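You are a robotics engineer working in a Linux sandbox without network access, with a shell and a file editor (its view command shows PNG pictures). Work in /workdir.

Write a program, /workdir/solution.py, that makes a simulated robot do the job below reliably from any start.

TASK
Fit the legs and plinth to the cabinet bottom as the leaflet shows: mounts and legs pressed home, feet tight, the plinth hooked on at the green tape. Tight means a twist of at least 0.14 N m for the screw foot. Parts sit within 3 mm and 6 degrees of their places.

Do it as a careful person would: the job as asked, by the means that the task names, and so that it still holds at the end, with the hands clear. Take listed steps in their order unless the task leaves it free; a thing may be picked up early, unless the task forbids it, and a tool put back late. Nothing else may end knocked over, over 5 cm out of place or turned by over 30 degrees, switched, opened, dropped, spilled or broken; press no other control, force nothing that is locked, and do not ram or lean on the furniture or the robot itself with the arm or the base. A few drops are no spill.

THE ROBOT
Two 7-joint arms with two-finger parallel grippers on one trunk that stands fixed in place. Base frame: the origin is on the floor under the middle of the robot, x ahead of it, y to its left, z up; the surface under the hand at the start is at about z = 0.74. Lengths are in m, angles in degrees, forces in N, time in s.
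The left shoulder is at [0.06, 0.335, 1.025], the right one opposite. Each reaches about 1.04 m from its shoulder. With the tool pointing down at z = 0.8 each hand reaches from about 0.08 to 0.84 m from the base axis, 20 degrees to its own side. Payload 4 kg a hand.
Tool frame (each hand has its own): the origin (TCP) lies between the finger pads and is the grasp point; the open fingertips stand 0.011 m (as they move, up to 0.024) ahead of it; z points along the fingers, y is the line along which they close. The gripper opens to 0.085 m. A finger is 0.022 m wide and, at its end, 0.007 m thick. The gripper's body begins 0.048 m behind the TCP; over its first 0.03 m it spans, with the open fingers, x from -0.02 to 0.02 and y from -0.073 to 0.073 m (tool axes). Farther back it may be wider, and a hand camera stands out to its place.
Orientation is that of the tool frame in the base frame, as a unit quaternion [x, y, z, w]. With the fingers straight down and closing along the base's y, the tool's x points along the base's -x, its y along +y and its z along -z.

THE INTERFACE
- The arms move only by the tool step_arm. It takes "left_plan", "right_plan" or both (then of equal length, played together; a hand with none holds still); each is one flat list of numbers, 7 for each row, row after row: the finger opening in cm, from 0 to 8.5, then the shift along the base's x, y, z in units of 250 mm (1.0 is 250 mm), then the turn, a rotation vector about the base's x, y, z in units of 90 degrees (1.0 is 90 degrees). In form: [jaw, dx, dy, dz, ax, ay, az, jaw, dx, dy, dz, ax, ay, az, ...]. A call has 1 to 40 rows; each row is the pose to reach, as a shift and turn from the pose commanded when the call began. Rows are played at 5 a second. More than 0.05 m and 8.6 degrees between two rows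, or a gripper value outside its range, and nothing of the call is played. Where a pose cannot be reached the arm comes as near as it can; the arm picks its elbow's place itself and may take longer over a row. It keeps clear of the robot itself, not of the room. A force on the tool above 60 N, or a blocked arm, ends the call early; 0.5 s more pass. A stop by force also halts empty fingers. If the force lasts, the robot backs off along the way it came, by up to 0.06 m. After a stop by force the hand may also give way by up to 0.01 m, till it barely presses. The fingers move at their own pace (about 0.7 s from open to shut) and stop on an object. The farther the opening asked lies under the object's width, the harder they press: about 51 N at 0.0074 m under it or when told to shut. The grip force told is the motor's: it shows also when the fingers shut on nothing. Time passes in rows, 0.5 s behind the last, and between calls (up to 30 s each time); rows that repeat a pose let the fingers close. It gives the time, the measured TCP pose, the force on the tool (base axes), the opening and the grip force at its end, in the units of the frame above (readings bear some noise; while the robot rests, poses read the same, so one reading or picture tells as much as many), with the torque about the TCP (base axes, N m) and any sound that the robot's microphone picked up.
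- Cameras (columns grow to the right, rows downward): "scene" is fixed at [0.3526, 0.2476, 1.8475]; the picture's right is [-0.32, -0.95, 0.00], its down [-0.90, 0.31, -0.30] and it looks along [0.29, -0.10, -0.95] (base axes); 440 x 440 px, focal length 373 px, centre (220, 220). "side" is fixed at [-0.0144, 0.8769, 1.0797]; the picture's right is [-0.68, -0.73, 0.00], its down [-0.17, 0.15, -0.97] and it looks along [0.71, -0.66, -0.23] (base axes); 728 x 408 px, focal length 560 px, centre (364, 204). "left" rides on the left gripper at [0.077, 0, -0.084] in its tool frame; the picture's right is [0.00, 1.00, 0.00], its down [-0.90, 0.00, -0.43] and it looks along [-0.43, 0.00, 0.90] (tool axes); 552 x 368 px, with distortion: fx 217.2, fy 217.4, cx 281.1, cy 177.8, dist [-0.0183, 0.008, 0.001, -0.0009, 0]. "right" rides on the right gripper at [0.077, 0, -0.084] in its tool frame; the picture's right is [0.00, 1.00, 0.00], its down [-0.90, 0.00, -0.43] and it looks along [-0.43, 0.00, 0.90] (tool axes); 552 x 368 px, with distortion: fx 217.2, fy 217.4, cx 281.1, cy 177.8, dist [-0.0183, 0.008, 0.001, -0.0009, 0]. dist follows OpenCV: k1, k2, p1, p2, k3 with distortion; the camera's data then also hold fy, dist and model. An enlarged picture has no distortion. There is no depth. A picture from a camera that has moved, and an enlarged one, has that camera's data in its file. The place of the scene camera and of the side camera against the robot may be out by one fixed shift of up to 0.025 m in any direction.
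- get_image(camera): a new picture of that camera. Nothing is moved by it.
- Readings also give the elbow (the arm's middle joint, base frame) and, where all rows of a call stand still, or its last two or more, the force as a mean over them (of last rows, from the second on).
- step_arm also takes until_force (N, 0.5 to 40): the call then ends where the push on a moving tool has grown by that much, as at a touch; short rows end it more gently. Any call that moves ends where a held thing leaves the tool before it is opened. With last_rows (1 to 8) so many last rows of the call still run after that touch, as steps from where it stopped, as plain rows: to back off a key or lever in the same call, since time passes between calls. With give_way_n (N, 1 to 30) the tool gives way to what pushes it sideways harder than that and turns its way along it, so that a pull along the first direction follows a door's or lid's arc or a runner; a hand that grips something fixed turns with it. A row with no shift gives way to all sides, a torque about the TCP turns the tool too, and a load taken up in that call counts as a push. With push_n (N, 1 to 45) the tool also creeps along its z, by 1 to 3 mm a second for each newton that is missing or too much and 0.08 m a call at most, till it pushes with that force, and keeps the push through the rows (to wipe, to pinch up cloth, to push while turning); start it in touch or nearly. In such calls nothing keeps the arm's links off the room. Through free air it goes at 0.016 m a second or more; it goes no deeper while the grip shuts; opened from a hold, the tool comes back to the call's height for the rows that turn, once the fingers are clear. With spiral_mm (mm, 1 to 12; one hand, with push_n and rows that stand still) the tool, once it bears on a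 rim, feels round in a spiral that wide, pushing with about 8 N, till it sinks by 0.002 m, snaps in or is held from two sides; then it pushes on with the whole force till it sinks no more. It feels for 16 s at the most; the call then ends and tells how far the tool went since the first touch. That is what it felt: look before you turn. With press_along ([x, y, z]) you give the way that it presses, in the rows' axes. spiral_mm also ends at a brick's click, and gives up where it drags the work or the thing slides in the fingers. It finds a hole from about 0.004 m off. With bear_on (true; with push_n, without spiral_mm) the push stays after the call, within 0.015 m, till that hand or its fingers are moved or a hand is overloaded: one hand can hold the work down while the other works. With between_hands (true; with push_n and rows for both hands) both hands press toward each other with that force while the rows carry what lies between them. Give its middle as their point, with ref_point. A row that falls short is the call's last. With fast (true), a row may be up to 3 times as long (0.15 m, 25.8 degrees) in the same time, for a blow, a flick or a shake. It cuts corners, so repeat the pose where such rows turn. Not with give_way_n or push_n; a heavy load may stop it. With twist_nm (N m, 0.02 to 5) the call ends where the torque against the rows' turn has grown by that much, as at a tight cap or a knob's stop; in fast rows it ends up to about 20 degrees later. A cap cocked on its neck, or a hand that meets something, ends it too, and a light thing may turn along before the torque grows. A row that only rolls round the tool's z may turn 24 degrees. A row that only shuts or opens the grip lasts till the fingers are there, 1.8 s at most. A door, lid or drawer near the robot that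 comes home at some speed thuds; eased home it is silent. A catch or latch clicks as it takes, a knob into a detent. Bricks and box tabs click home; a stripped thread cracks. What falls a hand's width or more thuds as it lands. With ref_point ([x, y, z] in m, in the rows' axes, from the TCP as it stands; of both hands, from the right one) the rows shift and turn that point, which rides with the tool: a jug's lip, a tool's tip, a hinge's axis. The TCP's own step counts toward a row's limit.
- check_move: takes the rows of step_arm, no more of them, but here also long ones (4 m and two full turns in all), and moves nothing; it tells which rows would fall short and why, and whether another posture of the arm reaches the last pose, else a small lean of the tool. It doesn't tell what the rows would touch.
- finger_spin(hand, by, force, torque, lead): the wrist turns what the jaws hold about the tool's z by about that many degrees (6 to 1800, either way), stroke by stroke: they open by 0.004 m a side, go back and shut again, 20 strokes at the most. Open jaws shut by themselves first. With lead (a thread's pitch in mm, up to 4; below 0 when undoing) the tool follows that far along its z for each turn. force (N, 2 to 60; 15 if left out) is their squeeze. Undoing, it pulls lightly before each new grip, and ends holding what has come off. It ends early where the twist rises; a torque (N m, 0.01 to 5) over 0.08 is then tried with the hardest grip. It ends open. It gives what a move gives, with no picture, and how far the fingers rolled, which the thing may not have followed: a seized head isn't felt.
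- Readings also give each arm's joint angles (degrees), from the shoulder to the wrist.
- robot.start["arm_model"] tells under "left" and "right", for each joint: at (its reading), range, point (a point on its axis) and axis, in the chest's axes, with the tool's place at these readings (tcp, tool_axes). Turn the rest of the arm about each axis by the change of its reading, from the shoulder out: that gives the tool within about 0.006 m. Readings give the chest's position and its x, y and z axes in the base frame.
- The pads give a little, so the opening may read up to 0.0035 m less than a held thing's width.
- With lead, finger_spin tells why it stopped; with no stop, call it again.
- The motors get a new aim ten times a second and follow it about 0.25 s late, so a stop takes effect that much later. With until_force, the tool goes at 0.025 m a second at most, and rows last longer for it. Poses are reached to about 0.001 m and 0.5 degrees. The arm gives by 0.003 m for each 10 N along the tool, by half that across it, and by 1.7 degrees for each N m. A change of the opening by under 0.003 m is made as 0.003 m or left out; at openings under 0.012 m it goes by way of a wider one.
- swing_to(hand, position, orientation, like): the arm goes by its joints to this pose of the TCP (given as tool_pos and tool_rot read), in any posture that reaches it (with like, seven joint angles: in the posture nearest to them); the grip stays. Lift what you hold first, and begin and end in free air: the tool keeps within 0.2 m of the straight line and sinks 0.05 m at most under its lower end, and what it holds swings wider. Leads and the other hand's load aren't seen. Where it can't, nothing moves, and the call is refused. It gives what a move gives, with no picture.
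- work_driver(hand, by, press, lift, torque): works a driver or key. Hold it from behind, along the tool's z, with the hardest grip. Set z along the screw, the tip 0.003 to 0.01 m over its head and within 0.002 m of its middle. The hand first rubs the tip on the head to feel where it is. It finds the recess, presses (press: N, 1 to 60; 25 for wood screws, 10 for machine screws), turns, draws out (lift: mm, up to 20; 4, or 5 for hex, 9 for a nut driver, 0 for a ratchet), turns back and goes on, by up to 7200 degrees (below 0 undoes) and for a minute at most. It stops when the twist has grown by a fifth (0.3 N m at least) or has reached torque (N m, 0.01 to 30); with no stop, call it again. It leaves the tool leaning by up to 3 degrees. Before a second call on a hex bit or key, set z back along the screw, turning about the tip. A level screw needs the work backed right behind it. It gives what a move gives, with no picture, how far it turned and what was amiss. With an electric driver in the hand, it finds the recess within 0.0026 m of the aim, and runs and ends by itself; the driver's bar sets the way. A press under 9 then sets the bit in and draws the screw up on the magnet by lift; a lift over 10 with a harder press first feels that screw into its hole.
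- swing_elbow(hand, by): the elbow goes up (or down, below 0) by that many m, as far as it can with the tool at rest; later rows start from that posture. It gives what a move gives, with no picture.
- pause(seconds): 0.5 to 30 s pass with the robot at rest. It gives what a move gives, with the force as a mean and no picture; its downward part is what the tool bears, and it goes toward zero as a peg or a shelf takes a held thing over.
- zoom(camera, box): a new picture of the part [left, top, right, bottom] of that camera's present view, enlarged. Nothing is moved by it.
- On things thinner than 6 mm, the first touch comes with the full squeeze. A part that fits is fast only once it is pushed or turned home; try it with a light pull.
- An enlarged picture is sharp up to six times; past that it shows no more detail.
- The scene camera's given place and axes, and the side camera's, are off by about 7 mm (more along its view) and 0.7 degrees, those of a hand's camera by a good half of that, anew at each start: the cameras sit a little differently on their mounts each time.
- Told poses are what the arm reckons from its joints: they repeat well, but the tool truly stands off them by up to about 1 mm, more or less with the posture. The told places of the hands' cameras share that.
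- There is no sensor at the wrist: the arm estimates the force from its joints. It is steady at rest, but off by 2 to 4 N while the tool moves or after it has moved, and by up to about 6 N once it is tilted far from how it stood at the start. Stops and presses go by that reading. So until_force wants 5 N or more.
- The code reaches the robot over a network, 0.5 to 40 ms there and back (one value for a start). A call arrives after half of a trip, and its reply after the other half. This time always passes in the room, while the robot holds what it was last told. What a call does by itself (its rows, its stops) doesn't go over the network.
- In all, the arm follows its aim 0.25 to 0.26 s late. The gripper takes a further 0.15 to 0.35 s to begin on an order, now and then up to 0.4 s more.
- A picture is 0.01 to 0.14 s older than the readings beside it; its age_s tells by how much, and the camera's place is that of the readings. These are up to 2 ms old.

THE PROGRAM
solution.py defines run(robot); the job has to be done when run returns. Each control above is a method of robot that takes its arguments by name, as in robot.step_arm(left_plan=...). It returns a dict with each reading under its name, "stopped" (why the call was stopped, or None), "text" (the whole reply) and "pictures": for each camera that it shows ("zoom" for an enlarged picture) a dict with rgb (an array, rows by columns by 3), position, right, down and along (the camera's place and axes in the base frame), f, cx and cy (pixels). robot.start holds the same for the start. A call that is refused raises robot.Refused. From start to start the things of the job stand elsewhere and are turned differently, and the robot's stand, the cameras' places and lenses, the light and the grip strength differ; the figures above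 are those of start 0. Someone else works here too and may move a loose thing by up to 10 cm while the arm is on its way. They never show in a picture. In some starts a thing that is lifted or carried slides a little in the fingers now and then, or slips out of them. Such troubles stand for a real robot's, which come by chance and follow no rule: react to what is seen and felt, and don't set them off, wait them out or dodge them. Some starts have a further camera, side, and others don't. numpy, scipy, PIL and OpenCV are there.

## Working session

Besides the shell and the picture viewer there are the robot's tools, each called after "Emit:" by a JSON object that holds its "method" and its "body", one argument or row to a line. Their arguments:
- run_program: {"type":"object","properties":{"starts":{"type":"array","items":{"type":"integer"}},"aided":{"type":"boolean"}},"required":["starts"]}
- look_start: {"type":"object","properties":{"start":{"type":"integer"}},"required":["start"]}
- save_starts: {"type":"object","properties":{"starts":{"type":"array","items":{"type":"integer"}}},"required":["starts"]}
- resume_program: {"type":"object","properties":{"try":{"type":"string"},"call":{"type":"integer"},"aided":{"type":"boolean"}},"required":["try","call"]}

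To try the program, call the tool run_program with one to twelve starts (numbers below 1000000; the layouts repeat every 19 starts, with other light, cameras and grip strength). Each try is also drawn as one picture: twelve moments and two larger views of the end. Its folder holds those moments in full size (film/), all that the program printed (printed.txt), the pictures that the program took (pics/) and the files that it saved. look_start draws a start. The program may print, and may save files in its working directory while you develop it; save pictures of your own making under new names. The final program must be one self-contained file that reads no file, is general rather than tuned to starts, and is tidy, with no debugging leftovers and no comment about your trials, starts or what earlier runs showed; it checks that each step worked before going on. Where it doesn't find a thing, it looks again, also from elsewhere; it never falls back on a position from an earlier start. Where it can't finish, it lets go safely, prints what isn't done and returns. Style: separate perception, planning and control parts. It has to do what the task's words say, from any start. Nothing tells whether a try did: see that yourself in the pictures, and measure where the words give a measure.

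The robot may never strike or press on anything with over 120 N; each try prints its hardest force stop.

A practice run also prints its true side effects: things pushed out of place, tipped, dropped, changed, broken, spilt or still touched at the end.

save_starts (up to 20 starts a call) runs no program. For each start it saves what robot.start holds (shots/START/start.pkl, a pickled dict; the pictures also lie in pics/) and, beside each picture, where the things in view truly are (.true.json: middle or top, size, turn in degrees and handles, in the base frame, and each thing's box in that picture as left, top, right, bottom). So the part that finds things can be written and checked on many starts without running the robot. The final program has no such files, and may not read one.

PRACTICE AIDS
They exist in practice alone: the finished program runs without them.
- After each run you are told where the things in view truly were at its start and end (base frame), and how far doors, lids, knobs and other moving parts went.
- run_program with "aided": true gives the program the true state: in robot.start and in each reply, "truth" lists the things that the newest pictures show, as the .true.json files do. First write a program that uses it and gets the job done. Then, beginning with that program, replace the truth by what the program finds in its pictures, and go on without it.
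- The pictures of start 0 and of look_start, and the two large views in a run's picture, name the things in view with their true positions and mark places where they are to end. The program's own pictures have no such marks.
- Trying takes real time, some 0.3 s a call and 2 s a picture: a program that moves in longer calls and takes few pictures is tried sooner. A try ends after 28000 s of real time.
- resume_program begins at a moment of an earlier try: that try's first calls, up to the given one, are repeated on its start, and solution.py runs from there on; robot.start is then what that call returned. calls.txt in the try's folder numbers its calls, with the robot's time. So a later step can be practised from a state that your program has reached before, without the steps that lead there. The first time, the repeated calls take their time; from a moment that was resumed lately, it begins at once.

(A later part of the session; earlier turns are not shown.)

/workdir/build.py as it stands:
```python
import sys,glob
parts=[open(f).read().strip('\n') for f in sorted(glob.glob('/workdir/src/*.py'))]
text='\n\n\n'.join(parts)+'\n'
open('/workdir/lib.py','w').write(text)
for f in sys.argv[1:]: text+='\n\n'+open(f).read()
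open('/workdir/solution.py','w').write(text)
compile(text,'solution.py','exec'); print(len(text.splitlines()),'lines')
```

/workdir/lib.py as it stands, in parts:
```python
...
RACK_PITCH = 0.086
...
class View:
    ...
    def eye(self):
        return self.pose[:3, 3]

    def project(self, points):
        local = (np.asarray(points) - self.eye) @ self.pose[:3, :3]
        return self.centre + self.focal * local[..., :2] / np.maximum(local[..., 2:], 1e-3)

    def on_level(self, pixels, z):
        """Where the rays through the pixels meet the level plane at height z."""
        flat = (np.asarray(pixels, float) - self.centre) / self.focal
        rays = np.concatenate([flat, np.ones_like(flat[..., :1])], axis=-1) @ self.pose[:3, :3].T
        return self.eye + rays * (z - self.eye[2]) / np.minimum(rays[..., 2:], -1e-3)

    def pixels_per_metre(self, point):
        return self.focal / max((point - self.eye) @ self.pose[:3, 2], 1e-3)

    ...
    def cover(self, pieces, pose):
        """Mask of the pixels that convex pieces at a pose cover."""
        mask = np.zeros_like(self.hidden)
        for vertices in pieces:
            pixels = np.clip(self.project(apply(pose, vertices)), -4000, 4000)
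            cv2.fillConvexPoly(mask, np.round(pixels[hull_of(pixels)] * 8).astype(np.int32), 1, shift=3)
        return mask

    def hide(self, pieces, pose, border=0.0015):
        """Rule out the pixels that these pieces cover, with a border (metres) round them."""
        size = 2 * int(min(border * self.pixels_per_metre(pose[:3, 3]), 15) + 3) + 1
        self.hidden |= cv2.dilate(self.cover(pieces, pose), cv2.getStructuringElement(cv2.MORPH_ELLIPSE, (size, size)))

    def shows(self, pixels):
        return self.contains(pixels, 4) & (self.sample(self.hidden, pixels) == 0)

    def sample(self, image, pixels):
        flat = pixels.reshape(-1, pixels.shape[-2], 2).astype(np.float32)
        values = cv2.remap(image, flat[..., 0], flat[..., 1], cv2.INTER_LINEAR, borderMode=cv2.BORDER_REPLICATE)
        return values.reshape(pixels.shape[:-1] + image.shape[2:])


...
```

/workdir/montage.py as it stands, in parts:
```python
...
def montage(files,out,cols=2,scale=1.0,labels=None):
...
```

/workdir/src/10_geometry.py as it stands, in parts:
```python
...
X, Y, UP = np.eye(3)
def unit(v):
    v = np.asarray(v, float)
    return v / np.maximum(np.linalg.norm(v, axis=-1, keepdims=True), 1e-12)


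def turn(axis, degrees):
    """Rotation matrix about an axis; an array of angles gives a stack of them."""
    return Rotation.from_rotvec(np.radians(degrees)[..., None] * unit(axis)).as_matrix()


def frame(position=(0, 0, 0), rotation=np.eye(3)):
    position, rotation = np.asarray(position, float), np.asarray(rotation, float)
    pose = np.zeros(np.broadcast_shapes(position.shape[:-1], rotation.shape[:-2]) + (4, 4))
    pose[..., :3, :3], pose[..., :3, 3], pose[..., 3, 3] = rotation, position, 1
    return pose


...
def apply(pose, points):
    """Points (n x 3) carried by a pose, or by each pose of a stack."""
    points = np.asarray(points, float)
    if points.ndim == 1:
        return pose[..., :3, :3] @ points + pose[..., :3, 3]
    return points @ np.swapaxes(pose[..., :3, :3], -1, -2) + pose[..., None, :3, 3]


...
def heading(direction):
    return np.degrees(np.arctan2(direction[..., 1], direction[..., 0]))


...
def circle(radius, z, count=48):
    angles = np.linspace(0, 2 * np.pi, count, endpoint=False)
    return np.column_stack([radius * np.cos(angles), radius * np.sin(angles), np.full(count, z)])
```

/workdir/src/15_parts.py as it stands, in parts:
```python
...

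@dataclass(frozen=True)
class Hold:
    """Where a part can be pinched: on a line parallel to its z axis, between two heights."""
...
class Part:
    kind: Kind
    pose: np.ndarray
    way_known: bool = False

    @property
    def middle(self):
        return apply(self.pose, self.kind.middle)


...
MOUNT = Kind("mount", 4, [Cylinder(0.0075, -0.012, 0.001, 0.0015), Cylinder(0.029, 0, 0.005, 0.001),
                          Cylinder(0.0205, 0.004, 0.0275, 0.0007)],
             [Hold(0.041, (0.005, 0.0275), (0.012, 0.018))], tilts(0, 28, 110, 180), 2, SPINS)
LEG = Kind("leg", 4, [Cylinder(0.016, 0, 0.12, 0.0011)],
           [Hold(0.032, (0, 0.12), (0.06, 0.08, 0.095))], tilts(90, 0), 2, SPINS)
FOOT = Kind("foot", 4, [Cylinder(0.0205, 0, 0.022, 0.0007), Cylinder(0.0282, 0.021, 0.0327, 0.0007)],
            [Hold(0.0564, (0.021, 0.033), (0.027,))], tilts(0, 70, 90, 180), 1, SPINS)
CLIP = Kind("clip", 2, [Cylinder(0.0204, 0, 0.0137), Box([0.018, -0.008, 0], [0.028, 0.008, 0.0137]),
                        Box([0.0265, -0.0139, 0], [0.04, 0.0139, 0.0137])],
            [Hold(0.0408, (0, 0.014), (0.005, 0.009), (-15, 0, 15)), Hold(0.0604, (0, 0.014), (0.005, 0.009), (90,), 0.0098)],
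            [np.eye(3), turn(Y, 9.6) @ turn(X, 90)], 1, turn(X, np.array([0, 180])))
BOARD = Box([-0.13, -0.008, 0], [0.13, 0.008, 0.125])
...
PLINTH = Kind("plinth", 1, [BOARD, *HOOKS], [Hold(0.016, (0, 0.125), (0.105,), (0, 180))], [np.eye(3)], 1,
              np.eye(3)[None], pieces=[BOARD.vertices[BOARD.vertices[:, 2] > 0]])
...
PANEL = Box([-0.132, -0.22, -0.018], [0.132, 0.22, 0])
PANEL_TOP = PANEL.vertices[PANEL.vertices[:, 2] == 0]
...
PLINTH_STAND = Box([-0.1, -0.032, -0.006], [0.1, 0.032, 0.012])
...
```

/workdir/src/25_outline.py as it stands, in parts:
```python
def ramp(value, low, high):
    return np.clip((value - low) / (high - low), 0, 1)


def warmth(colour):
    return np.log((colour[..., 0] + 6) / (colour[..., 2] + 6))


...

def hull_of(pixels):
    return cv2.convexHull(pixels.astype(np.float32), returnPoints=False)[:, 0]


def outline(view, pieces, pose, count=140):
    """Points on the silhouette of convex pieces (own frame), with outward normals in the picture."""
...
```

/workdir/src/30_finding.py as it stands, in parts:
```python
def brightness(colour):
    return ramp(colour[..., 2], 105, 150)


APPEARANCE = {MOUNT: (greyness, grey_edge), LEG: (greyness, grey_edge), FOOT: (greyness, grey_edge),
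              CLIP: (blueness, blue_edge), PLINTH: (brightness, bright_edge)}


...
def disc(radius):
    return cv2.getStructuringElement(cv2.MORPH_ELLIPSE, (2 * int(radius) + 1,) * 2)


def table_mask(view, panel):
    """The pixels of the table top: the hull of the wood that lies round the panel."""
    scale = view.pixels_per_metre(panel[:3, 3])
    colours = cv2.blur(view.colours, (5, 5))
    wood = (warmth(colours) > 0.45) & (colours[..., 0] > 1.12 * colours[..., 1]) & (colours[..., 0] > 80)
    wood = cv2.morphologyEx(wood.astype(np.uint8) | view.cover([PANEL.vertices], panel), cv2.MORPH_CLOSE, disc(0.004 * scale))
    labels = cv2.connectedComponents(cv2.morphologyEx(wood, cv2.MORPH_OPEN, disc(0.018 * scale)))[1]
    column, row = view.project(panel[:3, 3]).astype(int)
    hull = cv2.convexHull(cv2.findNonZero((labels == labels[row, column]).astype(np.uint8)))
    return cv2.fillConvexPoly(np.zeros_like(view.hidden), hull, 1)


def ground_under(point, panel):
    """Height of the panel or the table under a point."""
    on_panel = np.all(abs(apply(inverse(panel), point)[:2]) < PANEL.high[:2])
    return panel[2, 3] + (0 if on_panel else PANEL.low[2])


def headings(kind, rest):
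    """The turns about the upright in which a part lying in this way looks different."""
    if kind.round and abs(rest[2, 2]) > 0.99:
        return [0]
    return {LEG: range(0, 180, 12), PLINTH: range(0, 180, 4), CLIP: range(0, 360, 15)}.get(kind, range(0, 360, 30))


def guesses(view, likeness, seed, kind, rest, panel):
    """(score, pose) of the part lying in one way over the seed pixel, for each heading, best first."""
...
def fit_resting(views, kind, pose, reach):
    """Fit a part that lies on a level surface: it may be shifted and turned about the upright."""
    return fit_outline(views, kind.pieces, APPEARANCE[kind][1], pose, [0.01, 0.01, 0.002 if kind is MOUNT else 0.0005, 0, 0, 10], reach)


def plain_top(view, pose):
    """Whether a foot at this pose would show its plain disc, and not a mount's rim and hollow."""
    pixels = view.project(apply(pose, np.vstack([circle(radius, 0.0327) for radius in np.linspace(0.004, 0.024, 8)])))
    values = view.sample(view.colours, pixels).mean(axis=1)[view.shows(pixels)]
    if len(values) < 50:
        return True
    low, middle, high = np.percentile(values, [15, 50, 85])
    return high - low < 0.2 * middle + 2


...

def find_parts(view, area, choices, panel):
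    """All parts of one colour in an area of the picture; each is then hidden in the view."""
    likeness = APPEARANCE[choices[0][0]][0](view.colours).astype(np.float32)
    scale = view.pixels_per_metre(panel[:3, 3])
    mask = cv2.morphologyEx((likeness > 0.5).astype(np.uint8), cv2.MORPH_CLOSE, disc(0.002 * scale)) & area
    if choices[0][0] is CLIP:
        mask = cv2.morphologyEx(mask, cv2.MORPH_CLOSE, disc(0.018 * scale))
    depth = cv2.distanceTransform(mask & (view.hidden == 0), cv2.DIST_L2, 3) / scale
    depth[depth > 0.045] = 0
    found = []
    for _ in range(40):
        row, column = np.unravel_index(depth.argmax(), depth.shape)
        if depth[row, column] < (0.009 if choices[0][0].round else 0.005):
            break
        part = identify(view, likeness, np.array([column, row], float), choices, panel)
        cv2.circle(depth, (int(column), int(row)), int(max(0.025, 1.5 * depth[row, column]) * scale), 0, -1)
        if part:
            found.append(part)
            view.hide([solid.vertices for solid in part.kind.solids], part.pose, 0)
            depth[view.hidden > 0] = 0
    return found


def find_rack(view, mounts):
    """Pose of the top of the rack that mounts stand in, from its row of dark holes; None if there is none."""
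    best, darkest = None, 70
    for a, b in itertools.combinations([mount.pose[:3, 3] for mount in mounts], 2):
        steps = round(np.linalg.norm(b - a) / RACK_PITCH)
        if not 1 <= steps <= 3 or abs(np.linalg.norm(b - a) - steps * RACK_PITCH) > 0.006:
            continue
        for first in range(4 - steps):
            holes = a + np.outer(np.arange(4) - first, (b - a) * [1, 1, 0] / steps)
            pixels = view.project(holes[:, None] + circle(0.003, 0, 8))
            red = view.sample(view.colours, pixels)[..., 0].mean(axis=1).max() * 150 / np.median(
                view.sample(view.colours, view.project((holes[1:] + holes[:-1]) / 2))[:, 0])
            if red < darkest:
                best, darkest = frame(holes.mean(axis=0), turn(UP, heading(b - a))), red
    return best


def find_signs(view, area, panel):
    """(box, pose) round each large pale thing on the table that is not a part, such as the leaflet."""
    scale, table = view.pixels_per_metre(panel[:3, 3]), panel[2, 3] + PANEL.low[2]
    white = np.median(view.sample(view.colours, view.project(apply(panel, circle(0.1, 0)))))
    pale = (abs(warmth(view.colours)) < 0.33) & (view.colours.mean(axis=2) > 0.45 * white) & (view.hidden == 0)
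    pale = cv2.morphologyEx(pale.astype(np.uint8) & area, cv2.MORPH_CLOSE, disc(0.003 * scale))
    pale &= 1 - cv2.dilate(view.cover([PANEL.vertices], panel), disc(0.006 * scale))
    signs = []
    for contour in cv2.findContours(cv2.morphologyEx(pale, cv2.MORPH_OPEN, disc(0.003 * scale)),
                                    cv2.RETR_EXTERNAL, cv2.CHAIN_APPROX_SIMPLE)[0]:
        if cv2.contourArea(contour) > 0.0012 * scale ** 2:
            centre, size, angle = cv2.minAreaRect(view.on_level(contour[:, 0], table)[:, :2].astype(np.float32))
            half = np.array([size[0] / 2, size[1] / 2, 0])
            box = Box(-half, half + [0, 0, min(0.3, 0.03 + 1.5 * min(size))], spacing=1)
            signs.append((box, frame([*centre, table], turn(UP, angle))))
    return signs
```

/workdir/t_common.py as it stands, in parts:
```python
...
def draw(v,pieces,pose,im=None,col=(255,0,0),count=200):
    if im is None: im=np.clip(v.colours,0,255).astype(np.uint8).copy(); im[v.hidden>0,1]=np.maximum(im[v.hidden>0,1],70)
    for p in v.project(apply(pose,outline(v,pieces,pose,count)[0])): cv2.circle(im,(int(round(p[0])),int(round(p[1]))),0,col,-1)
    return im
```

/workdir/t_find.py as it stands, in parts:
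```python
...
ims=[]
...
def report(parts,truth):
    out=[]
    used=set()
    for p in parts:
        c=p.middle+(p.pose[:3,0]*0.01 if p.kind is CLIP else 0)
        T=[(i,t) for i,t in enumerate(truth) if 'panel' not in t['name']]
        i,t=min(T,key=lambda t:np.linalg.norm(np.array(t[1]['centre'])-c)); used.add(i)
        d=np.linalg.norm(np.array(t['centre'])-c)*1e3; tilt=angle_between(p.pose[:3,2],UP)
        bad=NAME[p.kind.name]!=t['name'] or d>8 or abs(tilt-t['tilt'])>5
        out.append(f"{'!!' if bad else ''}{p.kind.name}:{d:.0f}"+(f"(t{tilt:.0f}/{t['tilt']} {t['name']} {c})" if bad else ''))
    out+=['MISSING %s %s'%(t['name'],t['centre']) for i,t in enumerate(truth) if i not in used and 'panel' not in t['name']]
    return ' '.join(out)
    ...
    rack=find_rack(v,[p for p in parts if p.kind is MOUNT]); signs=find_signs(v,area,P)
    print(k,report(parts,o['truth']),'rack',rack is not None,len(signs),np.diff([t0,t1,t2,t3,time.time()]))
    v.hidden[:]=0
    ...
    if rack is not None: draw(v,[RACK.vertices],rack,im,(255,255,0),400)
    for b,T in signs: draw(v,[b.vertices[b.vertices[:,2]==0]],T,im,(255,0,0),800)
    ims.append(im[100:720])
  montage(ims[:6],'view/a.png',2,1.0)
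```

View /workdir/view/a.png

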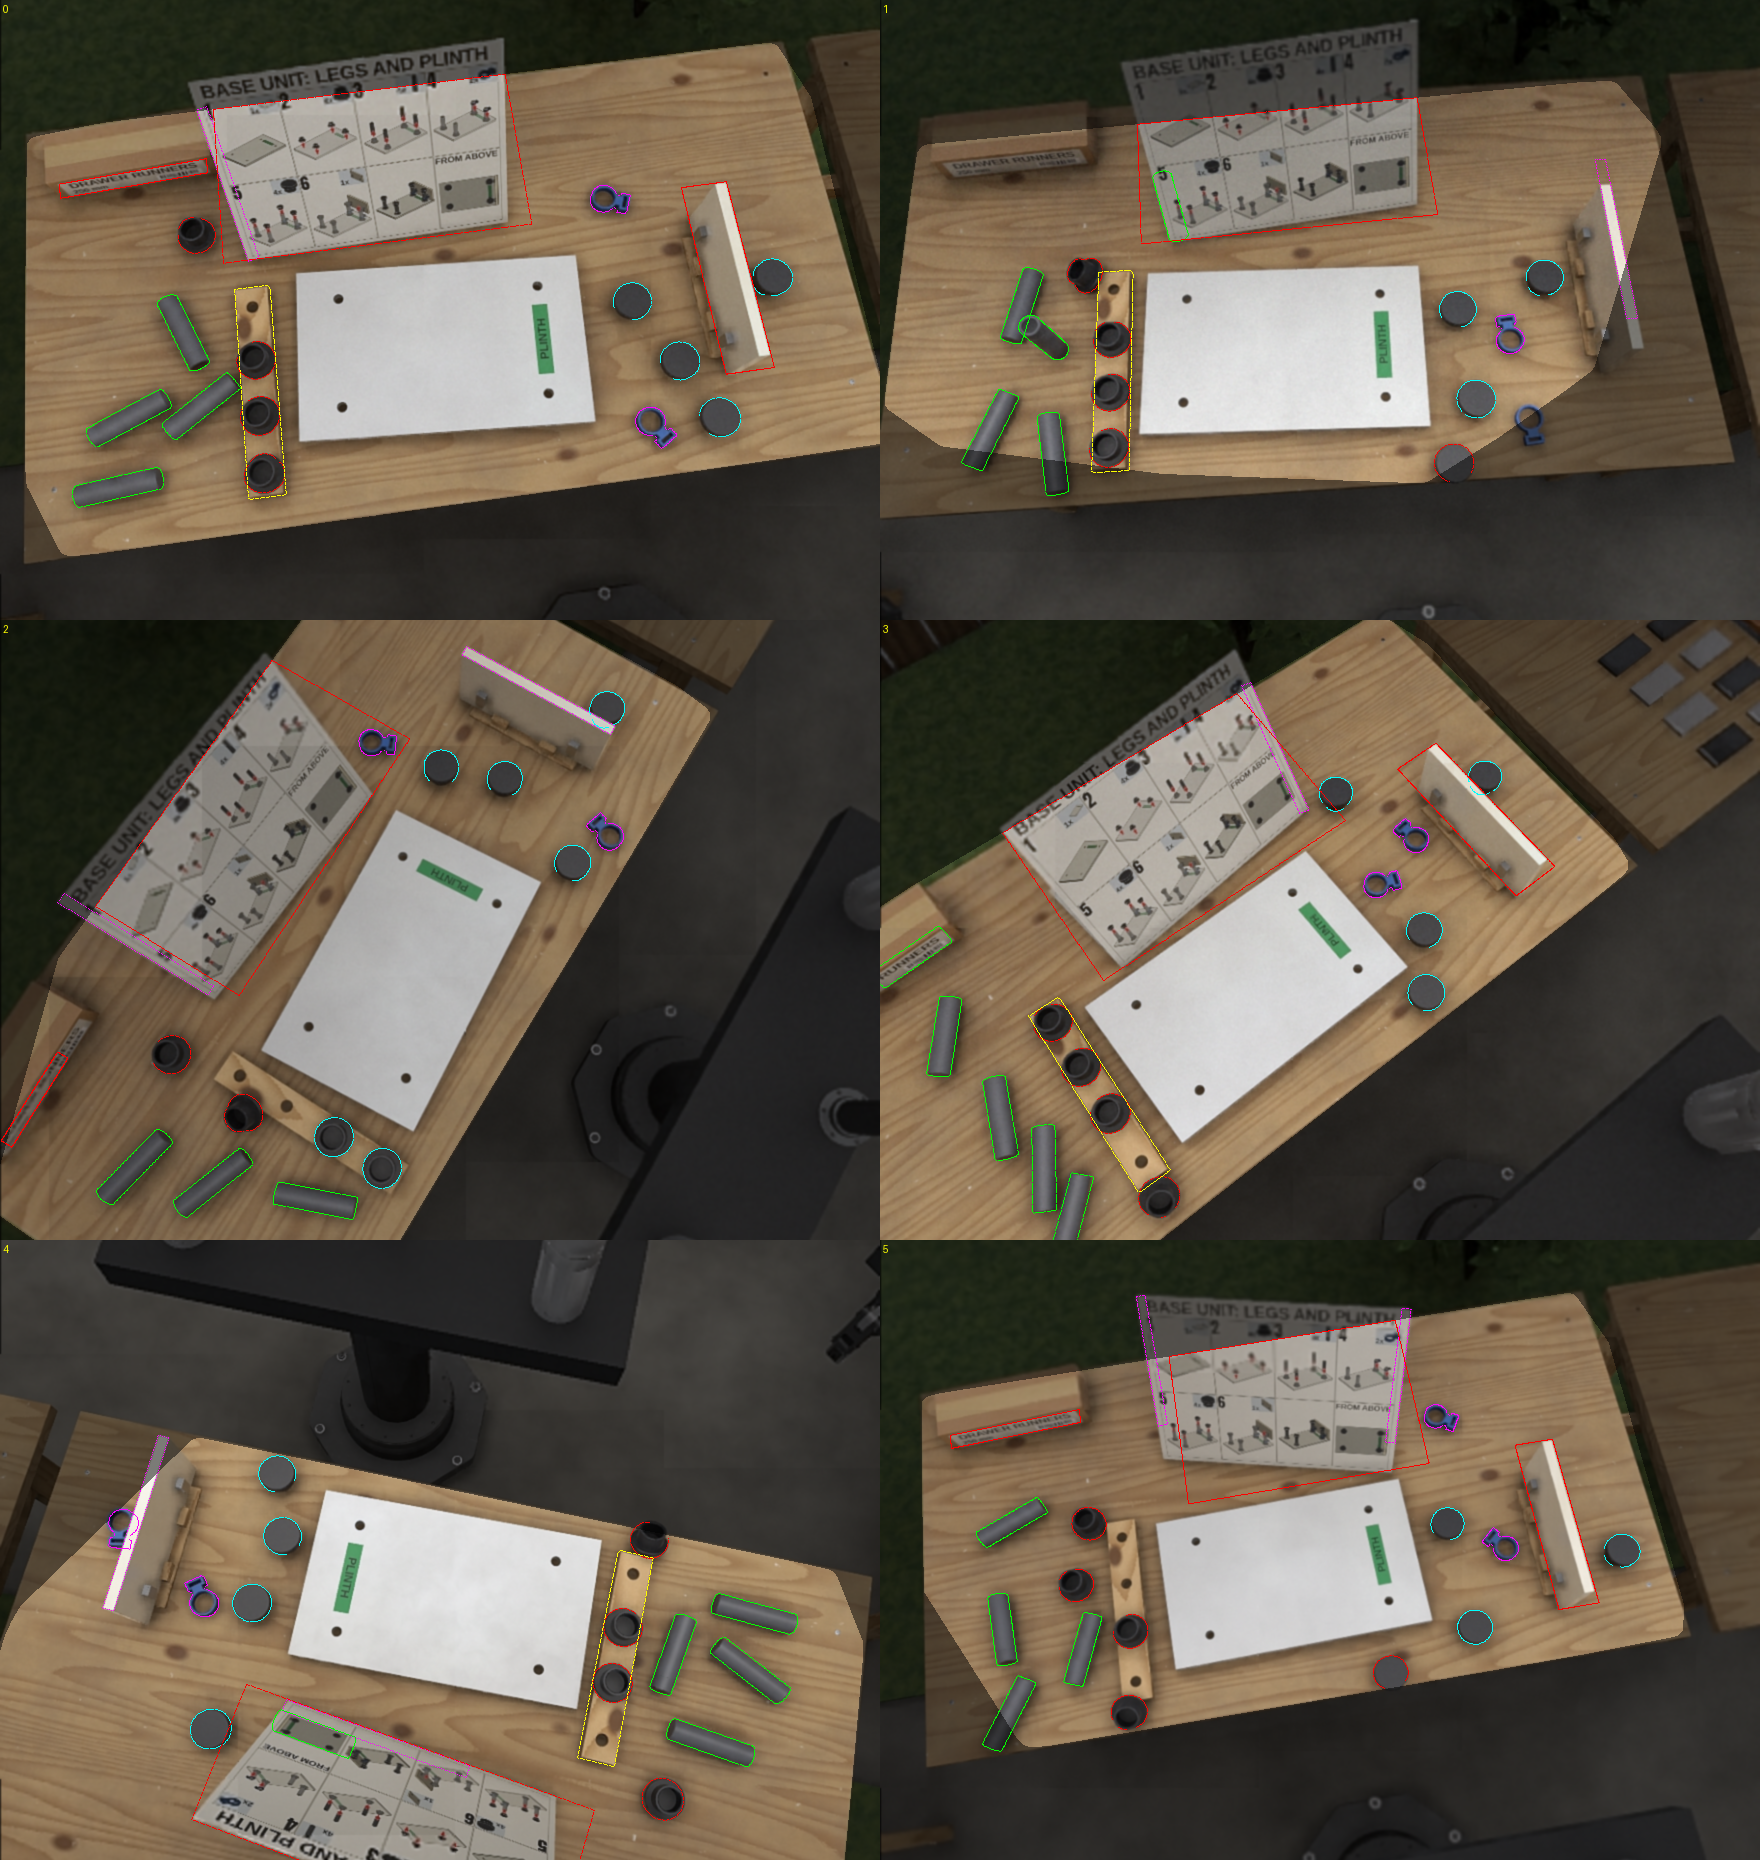

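```bash
cd /workdir; python3 - <<'EOF'
s=open('src/15_parts.py').read()
s=s.replace('''@dataclass(frozen=True)
class Hold:''','''class Block:
    """An upright block over a convex outline of (x, y) corners."""

    def __init__(self, corners, bottom, top):
        self.corners, self.top = corners[hull_of(corners)], top
        self.normals = unit((np.roll(self.corners, -1, axis=0) - self.corners)[:, ::-1] * [1, -1])
        self.vertices = np.array([[x, y, z] for x, y in self.corners for z in (bottom, top)])

    def distance(self, points):
        side = (points[..., :2] @ self.normals.T - np.sum(self.corners * self.normals, axis=1)).max(axis=-1)
        return np.maximum(side, points[..., 2] - self.top)


@dataclass(frozen=True)
class Hold:''')
s=s.replace('''    way_known: bool = False
''','''    support: float = 1.0
    way_known: bool = False
''')
open('src/15_parts.py','w').write(s)
s=open('src/25_outline.py').read()
s=s.replace('''def hull_of(pixels):
    return cv2.convexHull(pixels.astype(np.float32), returnPoints=False)[:, 0]


''','')
open('src/25_outline.py','w').write(s)
open('src/10_geometry.py','a').write('''

def hull_of(points):
    """Indices of the corners of the convex hull of plane points, anticlockwise."""
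    return cv2.convexHull(points.astype(np.float32), returnPoints=False)[:, 0]
''')
s=open('src/30_finding.py').read()
s=s.replace('''def brightness(colour):
    return ramp(colour[..., 2], 105, 150)


APPEARANCE = {MOUNT: (greyness, grey_edge), LEG: (greyness, grey_edge), FOOT: (greyness, grey_edge),
              CLIP: (blueness, blue_edge), PLINTH: (brightness, bright_edge)}
''','''COLOUR = {MOUNT: greyness, LEG: greyness, FOOT: greyness, CLIP: blueness}
EDGE = {MOUNT: grey_edge, LEG: grey_edge, FOOT: grey_edge, CLIP: blue_edge, PLINTH: bright_edge}
''')
s=s.replace("APPEARANCE[kind][1]","EDGE[kind]").replace("APPEARANCE[choices[0][0]][0]","COLOUR[choices[0][0]]")
a=s.index('def table_mask'); b=s.index('def ground_under')
s=s[:a]+'''def patches(mask, opening, least_area):
    """Outlines of the patches of a mask that are wider than twice the opening and large enough (pixels)."""
    mask = cv2.morphologyEx(mask.astype(np.uint8), cv2.MORPH_OPEN, disc(opening))
    contours = cv2.findContours(mask, cv2.RETR_EXTERNAL, cv2.CHAIN_APPROX_SIMPLE)[0]
    return [contour[:, 0] for contour in contours if cv2.contourArea(contour) > least_area]


def panel_white(view, panel):
    return np.median(view.sample(view.colours, view.project(apply(panel, circle(0.1, 0)))))


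def table_mask(view, panel):
    """The pixels of the table top: the hull of the wood that lies round the panel."""
    scale = view.pixels_per_metre(panel[:3, 3])
    colours = cv2.blur(view.colours, (5, 5))
    wood = (warmth(colours) > 0.45) & (colours[..., 0] > 1.12 * colours[..., 1]) & (colours[..., 0] > 80)
    pixels = [patch for patch in patches(wood, 0.008 * scale, 0.002 * scale ** 2)
              if np.linalg.norm(view.on_level(patch, panel[2, 3]) - panel[:3, 3], axis=1).min() < 0.55]
    pixels = np.vstack(pixels + [view.project(apply(panel, PANEL_TOP)).astype(np.int32)])
    return cv2.fillConvexPoly(np.zeros_like(view.hidden), pixels[hull_of(pixels)], 1)


'''+s[b:]
s=s.replace("{LEG: range(0, 180, 12), PLINTH: range(0, 180, 4), CLIP: range(0, 360, 15)}","{LEG: range(0, 180, 12), CLIP: range(0, 360, 15)}")
a=s.index('def plain_top'); b=s.index('def find_parts')
s=s[:a]+'''def roughness(view, centre):
    """How uneven the brightness is round a point: low on a foot's disc, high on a mount's rim and hollow."""
    pixels = view.project(centre + np.vstack([circle(radius, 0) for radius in np.linspace(0.005, 0.023, 7)]))
    shown = view.shows(pixels)
    if shown.sum() < 50:
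        return 0.0
    values, basis = view.sample(view.colours, pixels).mean(axis=1)[shown], np.column_stack([pixels, shown])[shown]
    rest = values - basis @ np.linalg.lstsq(basis, values, rcond=None)[0]
    return np.mean(abs(rest)) / np.median(values)


def identify(view, likeness, seed, choices, panel):
    """The part that best explains the picture at the seed pixel, or None. choices: (kind, rest) pairs."""
    tries = [(score, kind, pose) for kind, rest in choices
             for score, pose in guesses(view, likeness, seed, kind, rest, panel)[:2]]
    top = max(score for score, _, _ in tries)
    best, best_score = None, 0.5
    for score, kind, pose in tries:
        if score < max(0.4, 0.75 * top):
            continue
        fit = fit_resting([view], kind, pose, 0.006)
        score = fit.support * min(1, fit.seen / 0.45) * (1.05 if fit.pose[2, 2] > 0.99 else 1)
        if kind in (MOUNT, FOOT) and fit.pose[2, 2] > 0.8:
            ROUGH.append((kind.name,roughness(view, apply(fit.pose, 0.03 * UP)),score))
            if (roughness(view, apply(fit.pose, 0.03 * UP)) < 0.05) != (kind is FOOT):
                score *= 0.65
        if score > best_score:
            best, best_score = Part(kind, fit.pose, fit.support), score
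    return best
ROUGH=[]


'''+s[b:]
a=s.index('def find_signs')
s=s[:a]+'''def find_plinth(view, area, panel):
    """The plinth in its stand, from its bright top edge; its hooks face the panel. None if not seen."""
    scale, white = view.pixels_per_metre(panel[:3, 3]), panel_white(view, panel)
    bottom = panel[2, 3] + PANEL.low[2] - PLINTH_STAND.low[2]
    bright = (view.colours[..., 0] > 0.85 * white) & (view.colours[..., 2] > 0.68 * white) & (view.hidden == 0)
    best = None
    for patch in patches(bright & (cv2.dilate(area, disc(0.08 * scale)) > 0), 0.003 * scale, 0.002 * scale ** 2):
        corners = cv2.boxPoints(cv2.minAreaRect(view.on_level(patch, bottom + BOARD.high[2])[:, :2].astype(np.float32)))
        along = max(corners[1] - corners[0], corners[2] - corners[1], key=np.linalg.norm)
        pose = frame([*corners.mean(axis=0), bottom], turn(UP, heading(along)))
        if 0.2 < np.linalg.norm(along) < 0.33:
            fit = fit_resting([view], PLINTH, pose, 0.02)
            if fit.support > (best.support if best else 0.6):
                facing = (panel[:3, 3] - fit.pose[:3, 3]) @ fit.pose[:3, 1] > 0
                best = Part(PLINTH, fit.pose @ frame(rotation=turn(UP, 0 if facing else 180)), fit.support)
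    return best


def find_signs(view, area, panel, least_width):
    """Blocks over the pale things on the table, such as the leaflet; each is then hidden in the view."""
    scale, table = view.pixels_per_metre(panel[:3, 3]), panel[2, 3] + PANEL.low[2]
    pale = (abs(warmth(view.colours)) < 0.33) & (view.colours.mean(axis=2) > 0.45 * panel_white(view, panel))
    pale = cv2.morphologyEx((pale & (view.hidden == 0)).astype(np.uint8), cv2.MORPH_CLOSE, disc(0.003 * scale))
    pale &= area & (1 - cv2.dilate(view.cover([PANEL.vertices], panel), disc(0.006 * scale)))
    signs = []
    for patch in patches(pale, 0.003 * scale, 0.0012 * scale ** 2):
        corners = view.on_level(patch, table)[:, :2].astype(np.float32)
        width = min(cv2.minAreaRect(corners)[1])
        if width > least_width and cv2.contourArea(corners) > 0.7 * cv2.contourArea(corners[hull_of(corners)]):
            signs.append(Block(cv2.approxPolyDP(corners[hull_of(corners)], 0.004, True)[:, 0], table, table + 0.03 + 1.2 * width))
            cv2.fillConvexPoly(view.hidden, patch[hull_of(patch)], 1)
    return signs
'''
open('src/30_finding.py','w').write(s)
s=open('t_find.py').read()
a=s.index("    nop="); b=s.index("    print(k,")
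s=s[:a]+'''    signs=find_signs(v,area,P,0.15)
    pl=find_plinth(v,area,P); parts=[pl] if pl else []; t1=time.time()
    if pl: v.hide([BOARD.vertices],pl.pose,0)
    parts+=find_parts(v,area,[(CLIP,r) for r in CLIP.laid_out],P); t2=time.time()
    ROUGH.clear()
    parts+=find_parts(v,area,[(K,r) for K in (MOUNT,LEG,FOOT) for r in K.laid_out],P); t3=time.time()
    print(np.array(sorted(r[1]*100 for r in ROUGH if r[0]=='foot')))
    rack=find_rack(v,[p for p in parts if p.kind is MOUNT]); signs+=find_signs(v,area,P,0)
'''+s[b:]
s=s.replace("for b,T in signs: draw(v,[b.vertices[b.vertices[:,2]==0]],T,im,(255,0,0),800)","for b in signs: draw(v,[b.vertices[b.vertices[:,2]<0.75]],np.eye(4),im,(255,0,0),800)")
s=s.replace("c=p.middle+(","c=p.middle+(p.pose[:3,1]*0.005 if p.kind is PLINTH else 0)+(").replace('f"(t{tilt','f"(s{p.support:.2f} t{tilt')
open('t_find.py','w').write(s)
EOF
python3 build.py; python3 t_find.py
```

```text
913 lines
[ 0.89  1.03  1.12  1.16 15.65 17.23 18.89 30.38]
0 plinth:1 clip:1 clip:0 foot:1 !!mount:6(s1.00 t0/0 screw foot [ 0.5  -0.09  0.76]) mount:5 mount:3 foot:1 !!mount:5(s1.00 t0/0 screw foot [0.7  0.01 0.76]) mount:4 mount:4 leg:1 leg:0 leg:1 leg:2 rack True 2 [0.24 0.24 2.65 0.03]
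[ 0.91  1.13  1.15  1.48 11.7  19.42 19.71 20.64]
1 plinth:5 clip:3 clip:4 foot:3 mount:5 mount:5 !!mount:5(s0.94 t28/0 screw foot [0.45 0.03 0.76]) foot:4 mount:6 foot:5 leg:4 mount:5 leg:4 leg:4 leg:5 rack True 1 [0.21 0.23 2.47 0.02]
[ 0.    0.64  0.72  0.92  0.92  8.45 10.06 16.03 24.  ]
2 plinth:2 clip:0 clip:2 mount:4 mount:0 mount:4 mount:1 !!mount:5(s1.00 t0/0 screw foot [ 0.77 -0.15  0.76]) !!mount:8(s1.00 t0/0 screw foot [ 0.51 -0.13  0.76]) foot:1 foot:3 leg:1 leg:1 leg:1 leg:2 !!leg:195(s0.52 t90/90 cabinet leg [1.02 0.66 0.76]) rack True 1 [0.21 0.23 2.57 0.02]
[ 0.    0.    0.86  1.05  1.14  1.29  1.69  2.05  2.1   2.23  2.4   2.66  3.61  3.7   5.51  5.59  8.1   8.58  9.56 14.25 14.43 16.39 17.3  18.13 20.13]
3 plinth:2 clip:2 clip:2 mount:2 mount:4 mount:4 foot:2 mount:4 !!mount:6(s1.00 t0/0 screw foot [ 0.56 -0.17  0.76]) !!leg:693(s0.69 t90/0 screw foot [ 0.7  -1.13  0.76]) foot:2 !!mount:714(s0.62 t28/0 screw foot [ 0.87 -1.14  0.76]) leg:1 leg:1 leg:2 !!leg:563(s0.52 t90/0 screw foot [ 0.59 -0.99  0.76]) foot:2 leg:3 !!foot:405(s0.51 t0/0 screw foot [ 0.75 -0.84  0.76]) !!mount:508(s0.48 t0/0 screw foot [ 0.75 -0.95  0.76]) !!leg:671(s0.52 t90/0 screw foot [ 0.9  -1.08  0.76]) !!leg:148(s0.55 t90/90 cabinet leg [1.02 0.51 0.76]) !!mount:535(s0.55 t0/0 screw foot [ 0.76 -0.97  0.76]) rack True 5 [0.2  0.32 4.97 0.03]
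[ 0.41  0.42  0.43  0.44 14.21 15.11 18.89]
4 plinth:1 clip:1 clip:3 mount:3 foot:1 foot:0 mount:4 mount:5 !!mount:9(s0.98 t0/0 screw foot [ 0.57 -0.02  0.76]) foot:1 leg:2 !!mount:2(s0.72 t0/28 leg mount [0.45 0.54 0.76]) leg:1 leg:2 leg:2 rack True 1 [0.21 0.23 1.8  0.03]
[ 0.43  0.48  0.5   0.55 15.03 15.33 20.56 24.06]
5 plinth:2 clip:1 clip:3 mount:2 foot:1 foot:2 !!mount:7(s1.00 t0/0 screw foot [ 0.59 -0.47  0.76]) mount:5 foot:1 mount:2 mount:3 leg:2 leg:3 leg:2 leg:3 rack False 2 [0.19 0.23 2.69 0.02]
[ 0.51  0.54  0.55  0.75 18.37 18.46 25.38 33.53]
6 plinth:1 clip:2 clip:0 foot:1 mount:5 mount:5 mount:2 mount:3 !!mount:5(s1.00 t0/0 screw foot [ 0.6  -0.14  0.76]) !!mount:5(s1.00 t0/0 screw foot [ 0.77 -0.16  0.76]) foot:2 leg:2 leg:2 leg:2 leg:2 rack True 2 [0.2  0.22 2.55 0.03]
[ 0.71  0.72  0.79  1.99 15.1  19.72 24.28]
7 plinth:1 clip:1 clip:3 mount:5 !!mount:6(s1.00 t0/0 screw foot [ 0.6  -0.18  0.76]) foot:1 mount:5 mount:2 !!mount:7(s1.00 t0/0 screw foot [ 0.76 -0.16  0.76]) foot:1 mount:1 leg:2 leg:2 leg:1 leg:2 rack True 2 [0.21 0.23 2.64 0.02]
[ 0.44  0.47  0.59  0.63 12.73 12.93 13.51 19.47]
8 plinth:3 clip:2 clip:1 mount:2 mount:4 mount:4 foot:2 !!mount:8(s0.89 t0/0 screw foot [ 0.71 -0.15  0.76]) !!mount:7(s0.98 t0/0 screw foot [ 0.85 -0.17  0.76]) mount:2 foot:3 leg:1 leg:1 leg:3 leg:2 rack True 1 [0.22 0.23 1.79 0.03]
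```

```bash
cd /workdir; python3 - <<'EOF'
s=open('src/30_finding.py').read()
s=s.replace('''patches(wood, 0.008 * scale, 0.002 * scale ** 2)
              if np.linalg.norm(view.on_level(patch, panel[2, 3]) - panel[:3, 3], axis=1).min() < 0.55]''','''patches(wood, 0.013 * scale, 0.002 * scale ** 2)
              if np.linalg.norm(view.on_level(patch, panel[2, 3]) - panel[:3, 3], axis=1).min() < 0.45]''')
a=s.index('def roughness'); b=s.index('def identify')
s=s[:a]+'''def looks_plain(view, centre):
    """Whether the brightness is even round a point, as on a foot's disc and not on a mount's rim and hollow."""
    pixels = view.project(centre + np.vstack([circle(radius, 0) for radius in np.linspace(0.004, 0.018, 6)]))
    shown = view.shows(pixels)
    if shown.sum() < 30:
        return True
    values, basis = view.sample(view.colours, pixels).mean(axis=1)[shown], np.column_stack([pixels, shown])[shown]
    rest = values - basis @ np.linalg.lstsq(basis, values, rcond=None)[0]
    ROUGH.append(np.mean(abs(rest)) / np.median(values))
    return np.mean(abs(rest)) < 0.045 * np.median(values)


'''+s[b:]
s=s.replace('''        if kind in (MOUNT, FOOT) and fit.pose[2, 2] > 0.8:
            ROUGH.append((kind.name,roughness(view, apply(fit.pose, 0.03 * UP)),score))
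            if (roughness(view, apply(fit.pose, 0.03 * UP)) < 0.05) != (kind is FOOT):
                score *= 0.65
''','''        if kind in (MOUNT, FOOT) and fit.pose[2, 2] > 0.8:
            score *= 1 if looks_plain(view, apply(fit.pose, kind.middle + 0.008 * UP)) == (kind is FOOT) else 0.65
''').replace("best, best_score = None, 0.5\n","best, best_score = None, 0.6\n")
a=s.index('def find_rack'); b=s.index('def find_plinth')
s=s[:a]+'''def find_rack(view, mounts):
    """Pose of the top of the rack, from its row of mounts and empty holes; None if there is none."""
    places = np.array([mount.pose[:3, 3] for mount in mounts]).reshape(-1, 3)
    yaws, best, best_score = np.arange(0, 360, 1.0), None, 0.5
    for place, first in itertools.product(places, (0, 1)):
        holes = place + (np.arange(4) - first)[:, None] * RACK_PITCH * turn(UP, yaws)[:, None, :, 0]
        hole, wood = (view.sample(view.colours, view.project(holes[:, :, None] + circle(radius, 0, 12)))[..., 0]
                      for radius in (0.003, 0.015))
        nearest = np.linalg.norm((holes[:, :, None] - places)[..., :2], axis=-1).min(axis=-1)
        scores = np.minimum(hole.mean(axis=-1) / (np.percentile(wood, 25, axis=-1) + 1), nearest / 0.015)
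        scores = np.where(scores.max(axis=1) < 0.75, scores.mean(axis=1), 1)
        if scores.min() < best_score:
            best_score = scores.min()
            best = frame(holes[scores.argmin()].mean(axis=0), turn(UP, yaws[scores.argmin()]))
    return best


'''+s[b:]
open('src/30_finding.py','w').write(s)
s=open('t_find.py').read()
s=s.replace("print(np.array(sorted(r[1]*100 for r in ROUGH if r[0]=='foot')))","print(np.array(sorted(r*100 for r in ROUGH if 0.02<r<0.09)), min(p.support for p in parts))")
s=s.replace("    ROUGH.clear()\n","    ROUGH.clear(); v.hidden|=1-cv2.erode(area,disc(2))\n").replace("montage(ims[:6],'view/a.png',2,1.0)","montage(ims,'view/a.png',3,0.7)")
open('t_find.py','w').write(s)
EOF
python3 build.py; python3 t_find.py
```

```text
912 lines
[] 0.6704545454545454
0 plinth:1 clip:1 clip:0 foot:1 foot:1 mount:5 mount:3 foot:1 foot:1 mount:4 mount:4 leg:1 leg:0 leg:1 leg:2 rack True 2 [0.25 0.26 2.86 0.05]
[8.56] 0.6785714285714286
1 plinth:5 clip:4 clip:3 foot:3 mount:5 mount:5 foot:4 mount:6 foot:5 leg:4 mount:5 leg:4 leg:4 leg:5 foot:1 rack True 1 [0.23 0.25 2.38 0.04]
[4.81 4.81 5.43 6.99 7.08 7.75 7.8  7.97 8.  ] 0.6790123456790124
2 plinth:2 clip:0 clip:2 mount:4 mount:0 mount:4 mount:1 foot:1 foot:1 foot:1 foot:3 leg:1 leg:1 leg:1 leg:2 !!leg:195(s0.68 t90/90 cabinet leg [1.02 0.66 0.76]) rack True 1 [0.14 0.17 1.75 0.04]
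[6.82 6.89 8.55 8.97] 0.7214285714285714
3 plinth:2 clip:2 clip:2 mount:2 mount:4 mount:4 foot:2 mount:4 foot:2 foot:2 leg:1 leg:1 leg:2 foot:2 leg:3 rack True 2 [0.14 0.16 1.92 0.04]
[] 0.7045454545454546
4 plinth:1 clip:1 clip:3 mount:3 foot:1 foot:0 mount:4 mount:5 foot:1 foot:1 leg:2 leg:1 leg:2 leg:2 !!mount:2(s0.93 t0/28 leg mount [0.45 0.54 0.76]) rack True 1 [0.15 0.17 1.32 0.04]
[7.79 7.8 ] 0.6214285714285714
5 plinth:2 clip:1 clip:3 mount:2 foot:1 foot:2 foot:1 mount:5 mount:2 mount:3 foot:1 leg:2 leg:3 leg:2 leg:3 rack True 2 [0.13 0.18 2.8  0.05]
[3.33 4.25 5.47 5.65 5.93 6.53 6.54 6.59 6.86 6.9  7.23 7.24 7.31 7.34 7.49 8.06 8.12 8.16 8.86] 0.75
6 plinth:1 clip:2 clip:0 foot:1 mount:5 mount:5 mount:2 mount:3 foot:1 foot:2 leg:2 leg:2 leg:2 leg:2 foot:2 rack True 2 [0.2  0.23 4.56 0.05]
[7.71 8.04] 0.6071428571428571
7 plinth:1 clip:1 clip:3 mount:5 foot:1 foot:1 mount:5 mount:2 foot:1 foot:1 mount:1 leg:2 leg:2 leg:1 leg:2 rack True 2 [0.21 0.23 2.66 0.05]
[8.27 8.88] 0.7785714285714286
8 plinth:3 clip:2 clip:1 mount:2 mount:4 mount:4 foot:2 foot:3 foot:3 mount:2 foot:3 leg:1 leg:1 leg:3 leg:2 rack True 1 [0.23 0.24 1.9  0.05]
```

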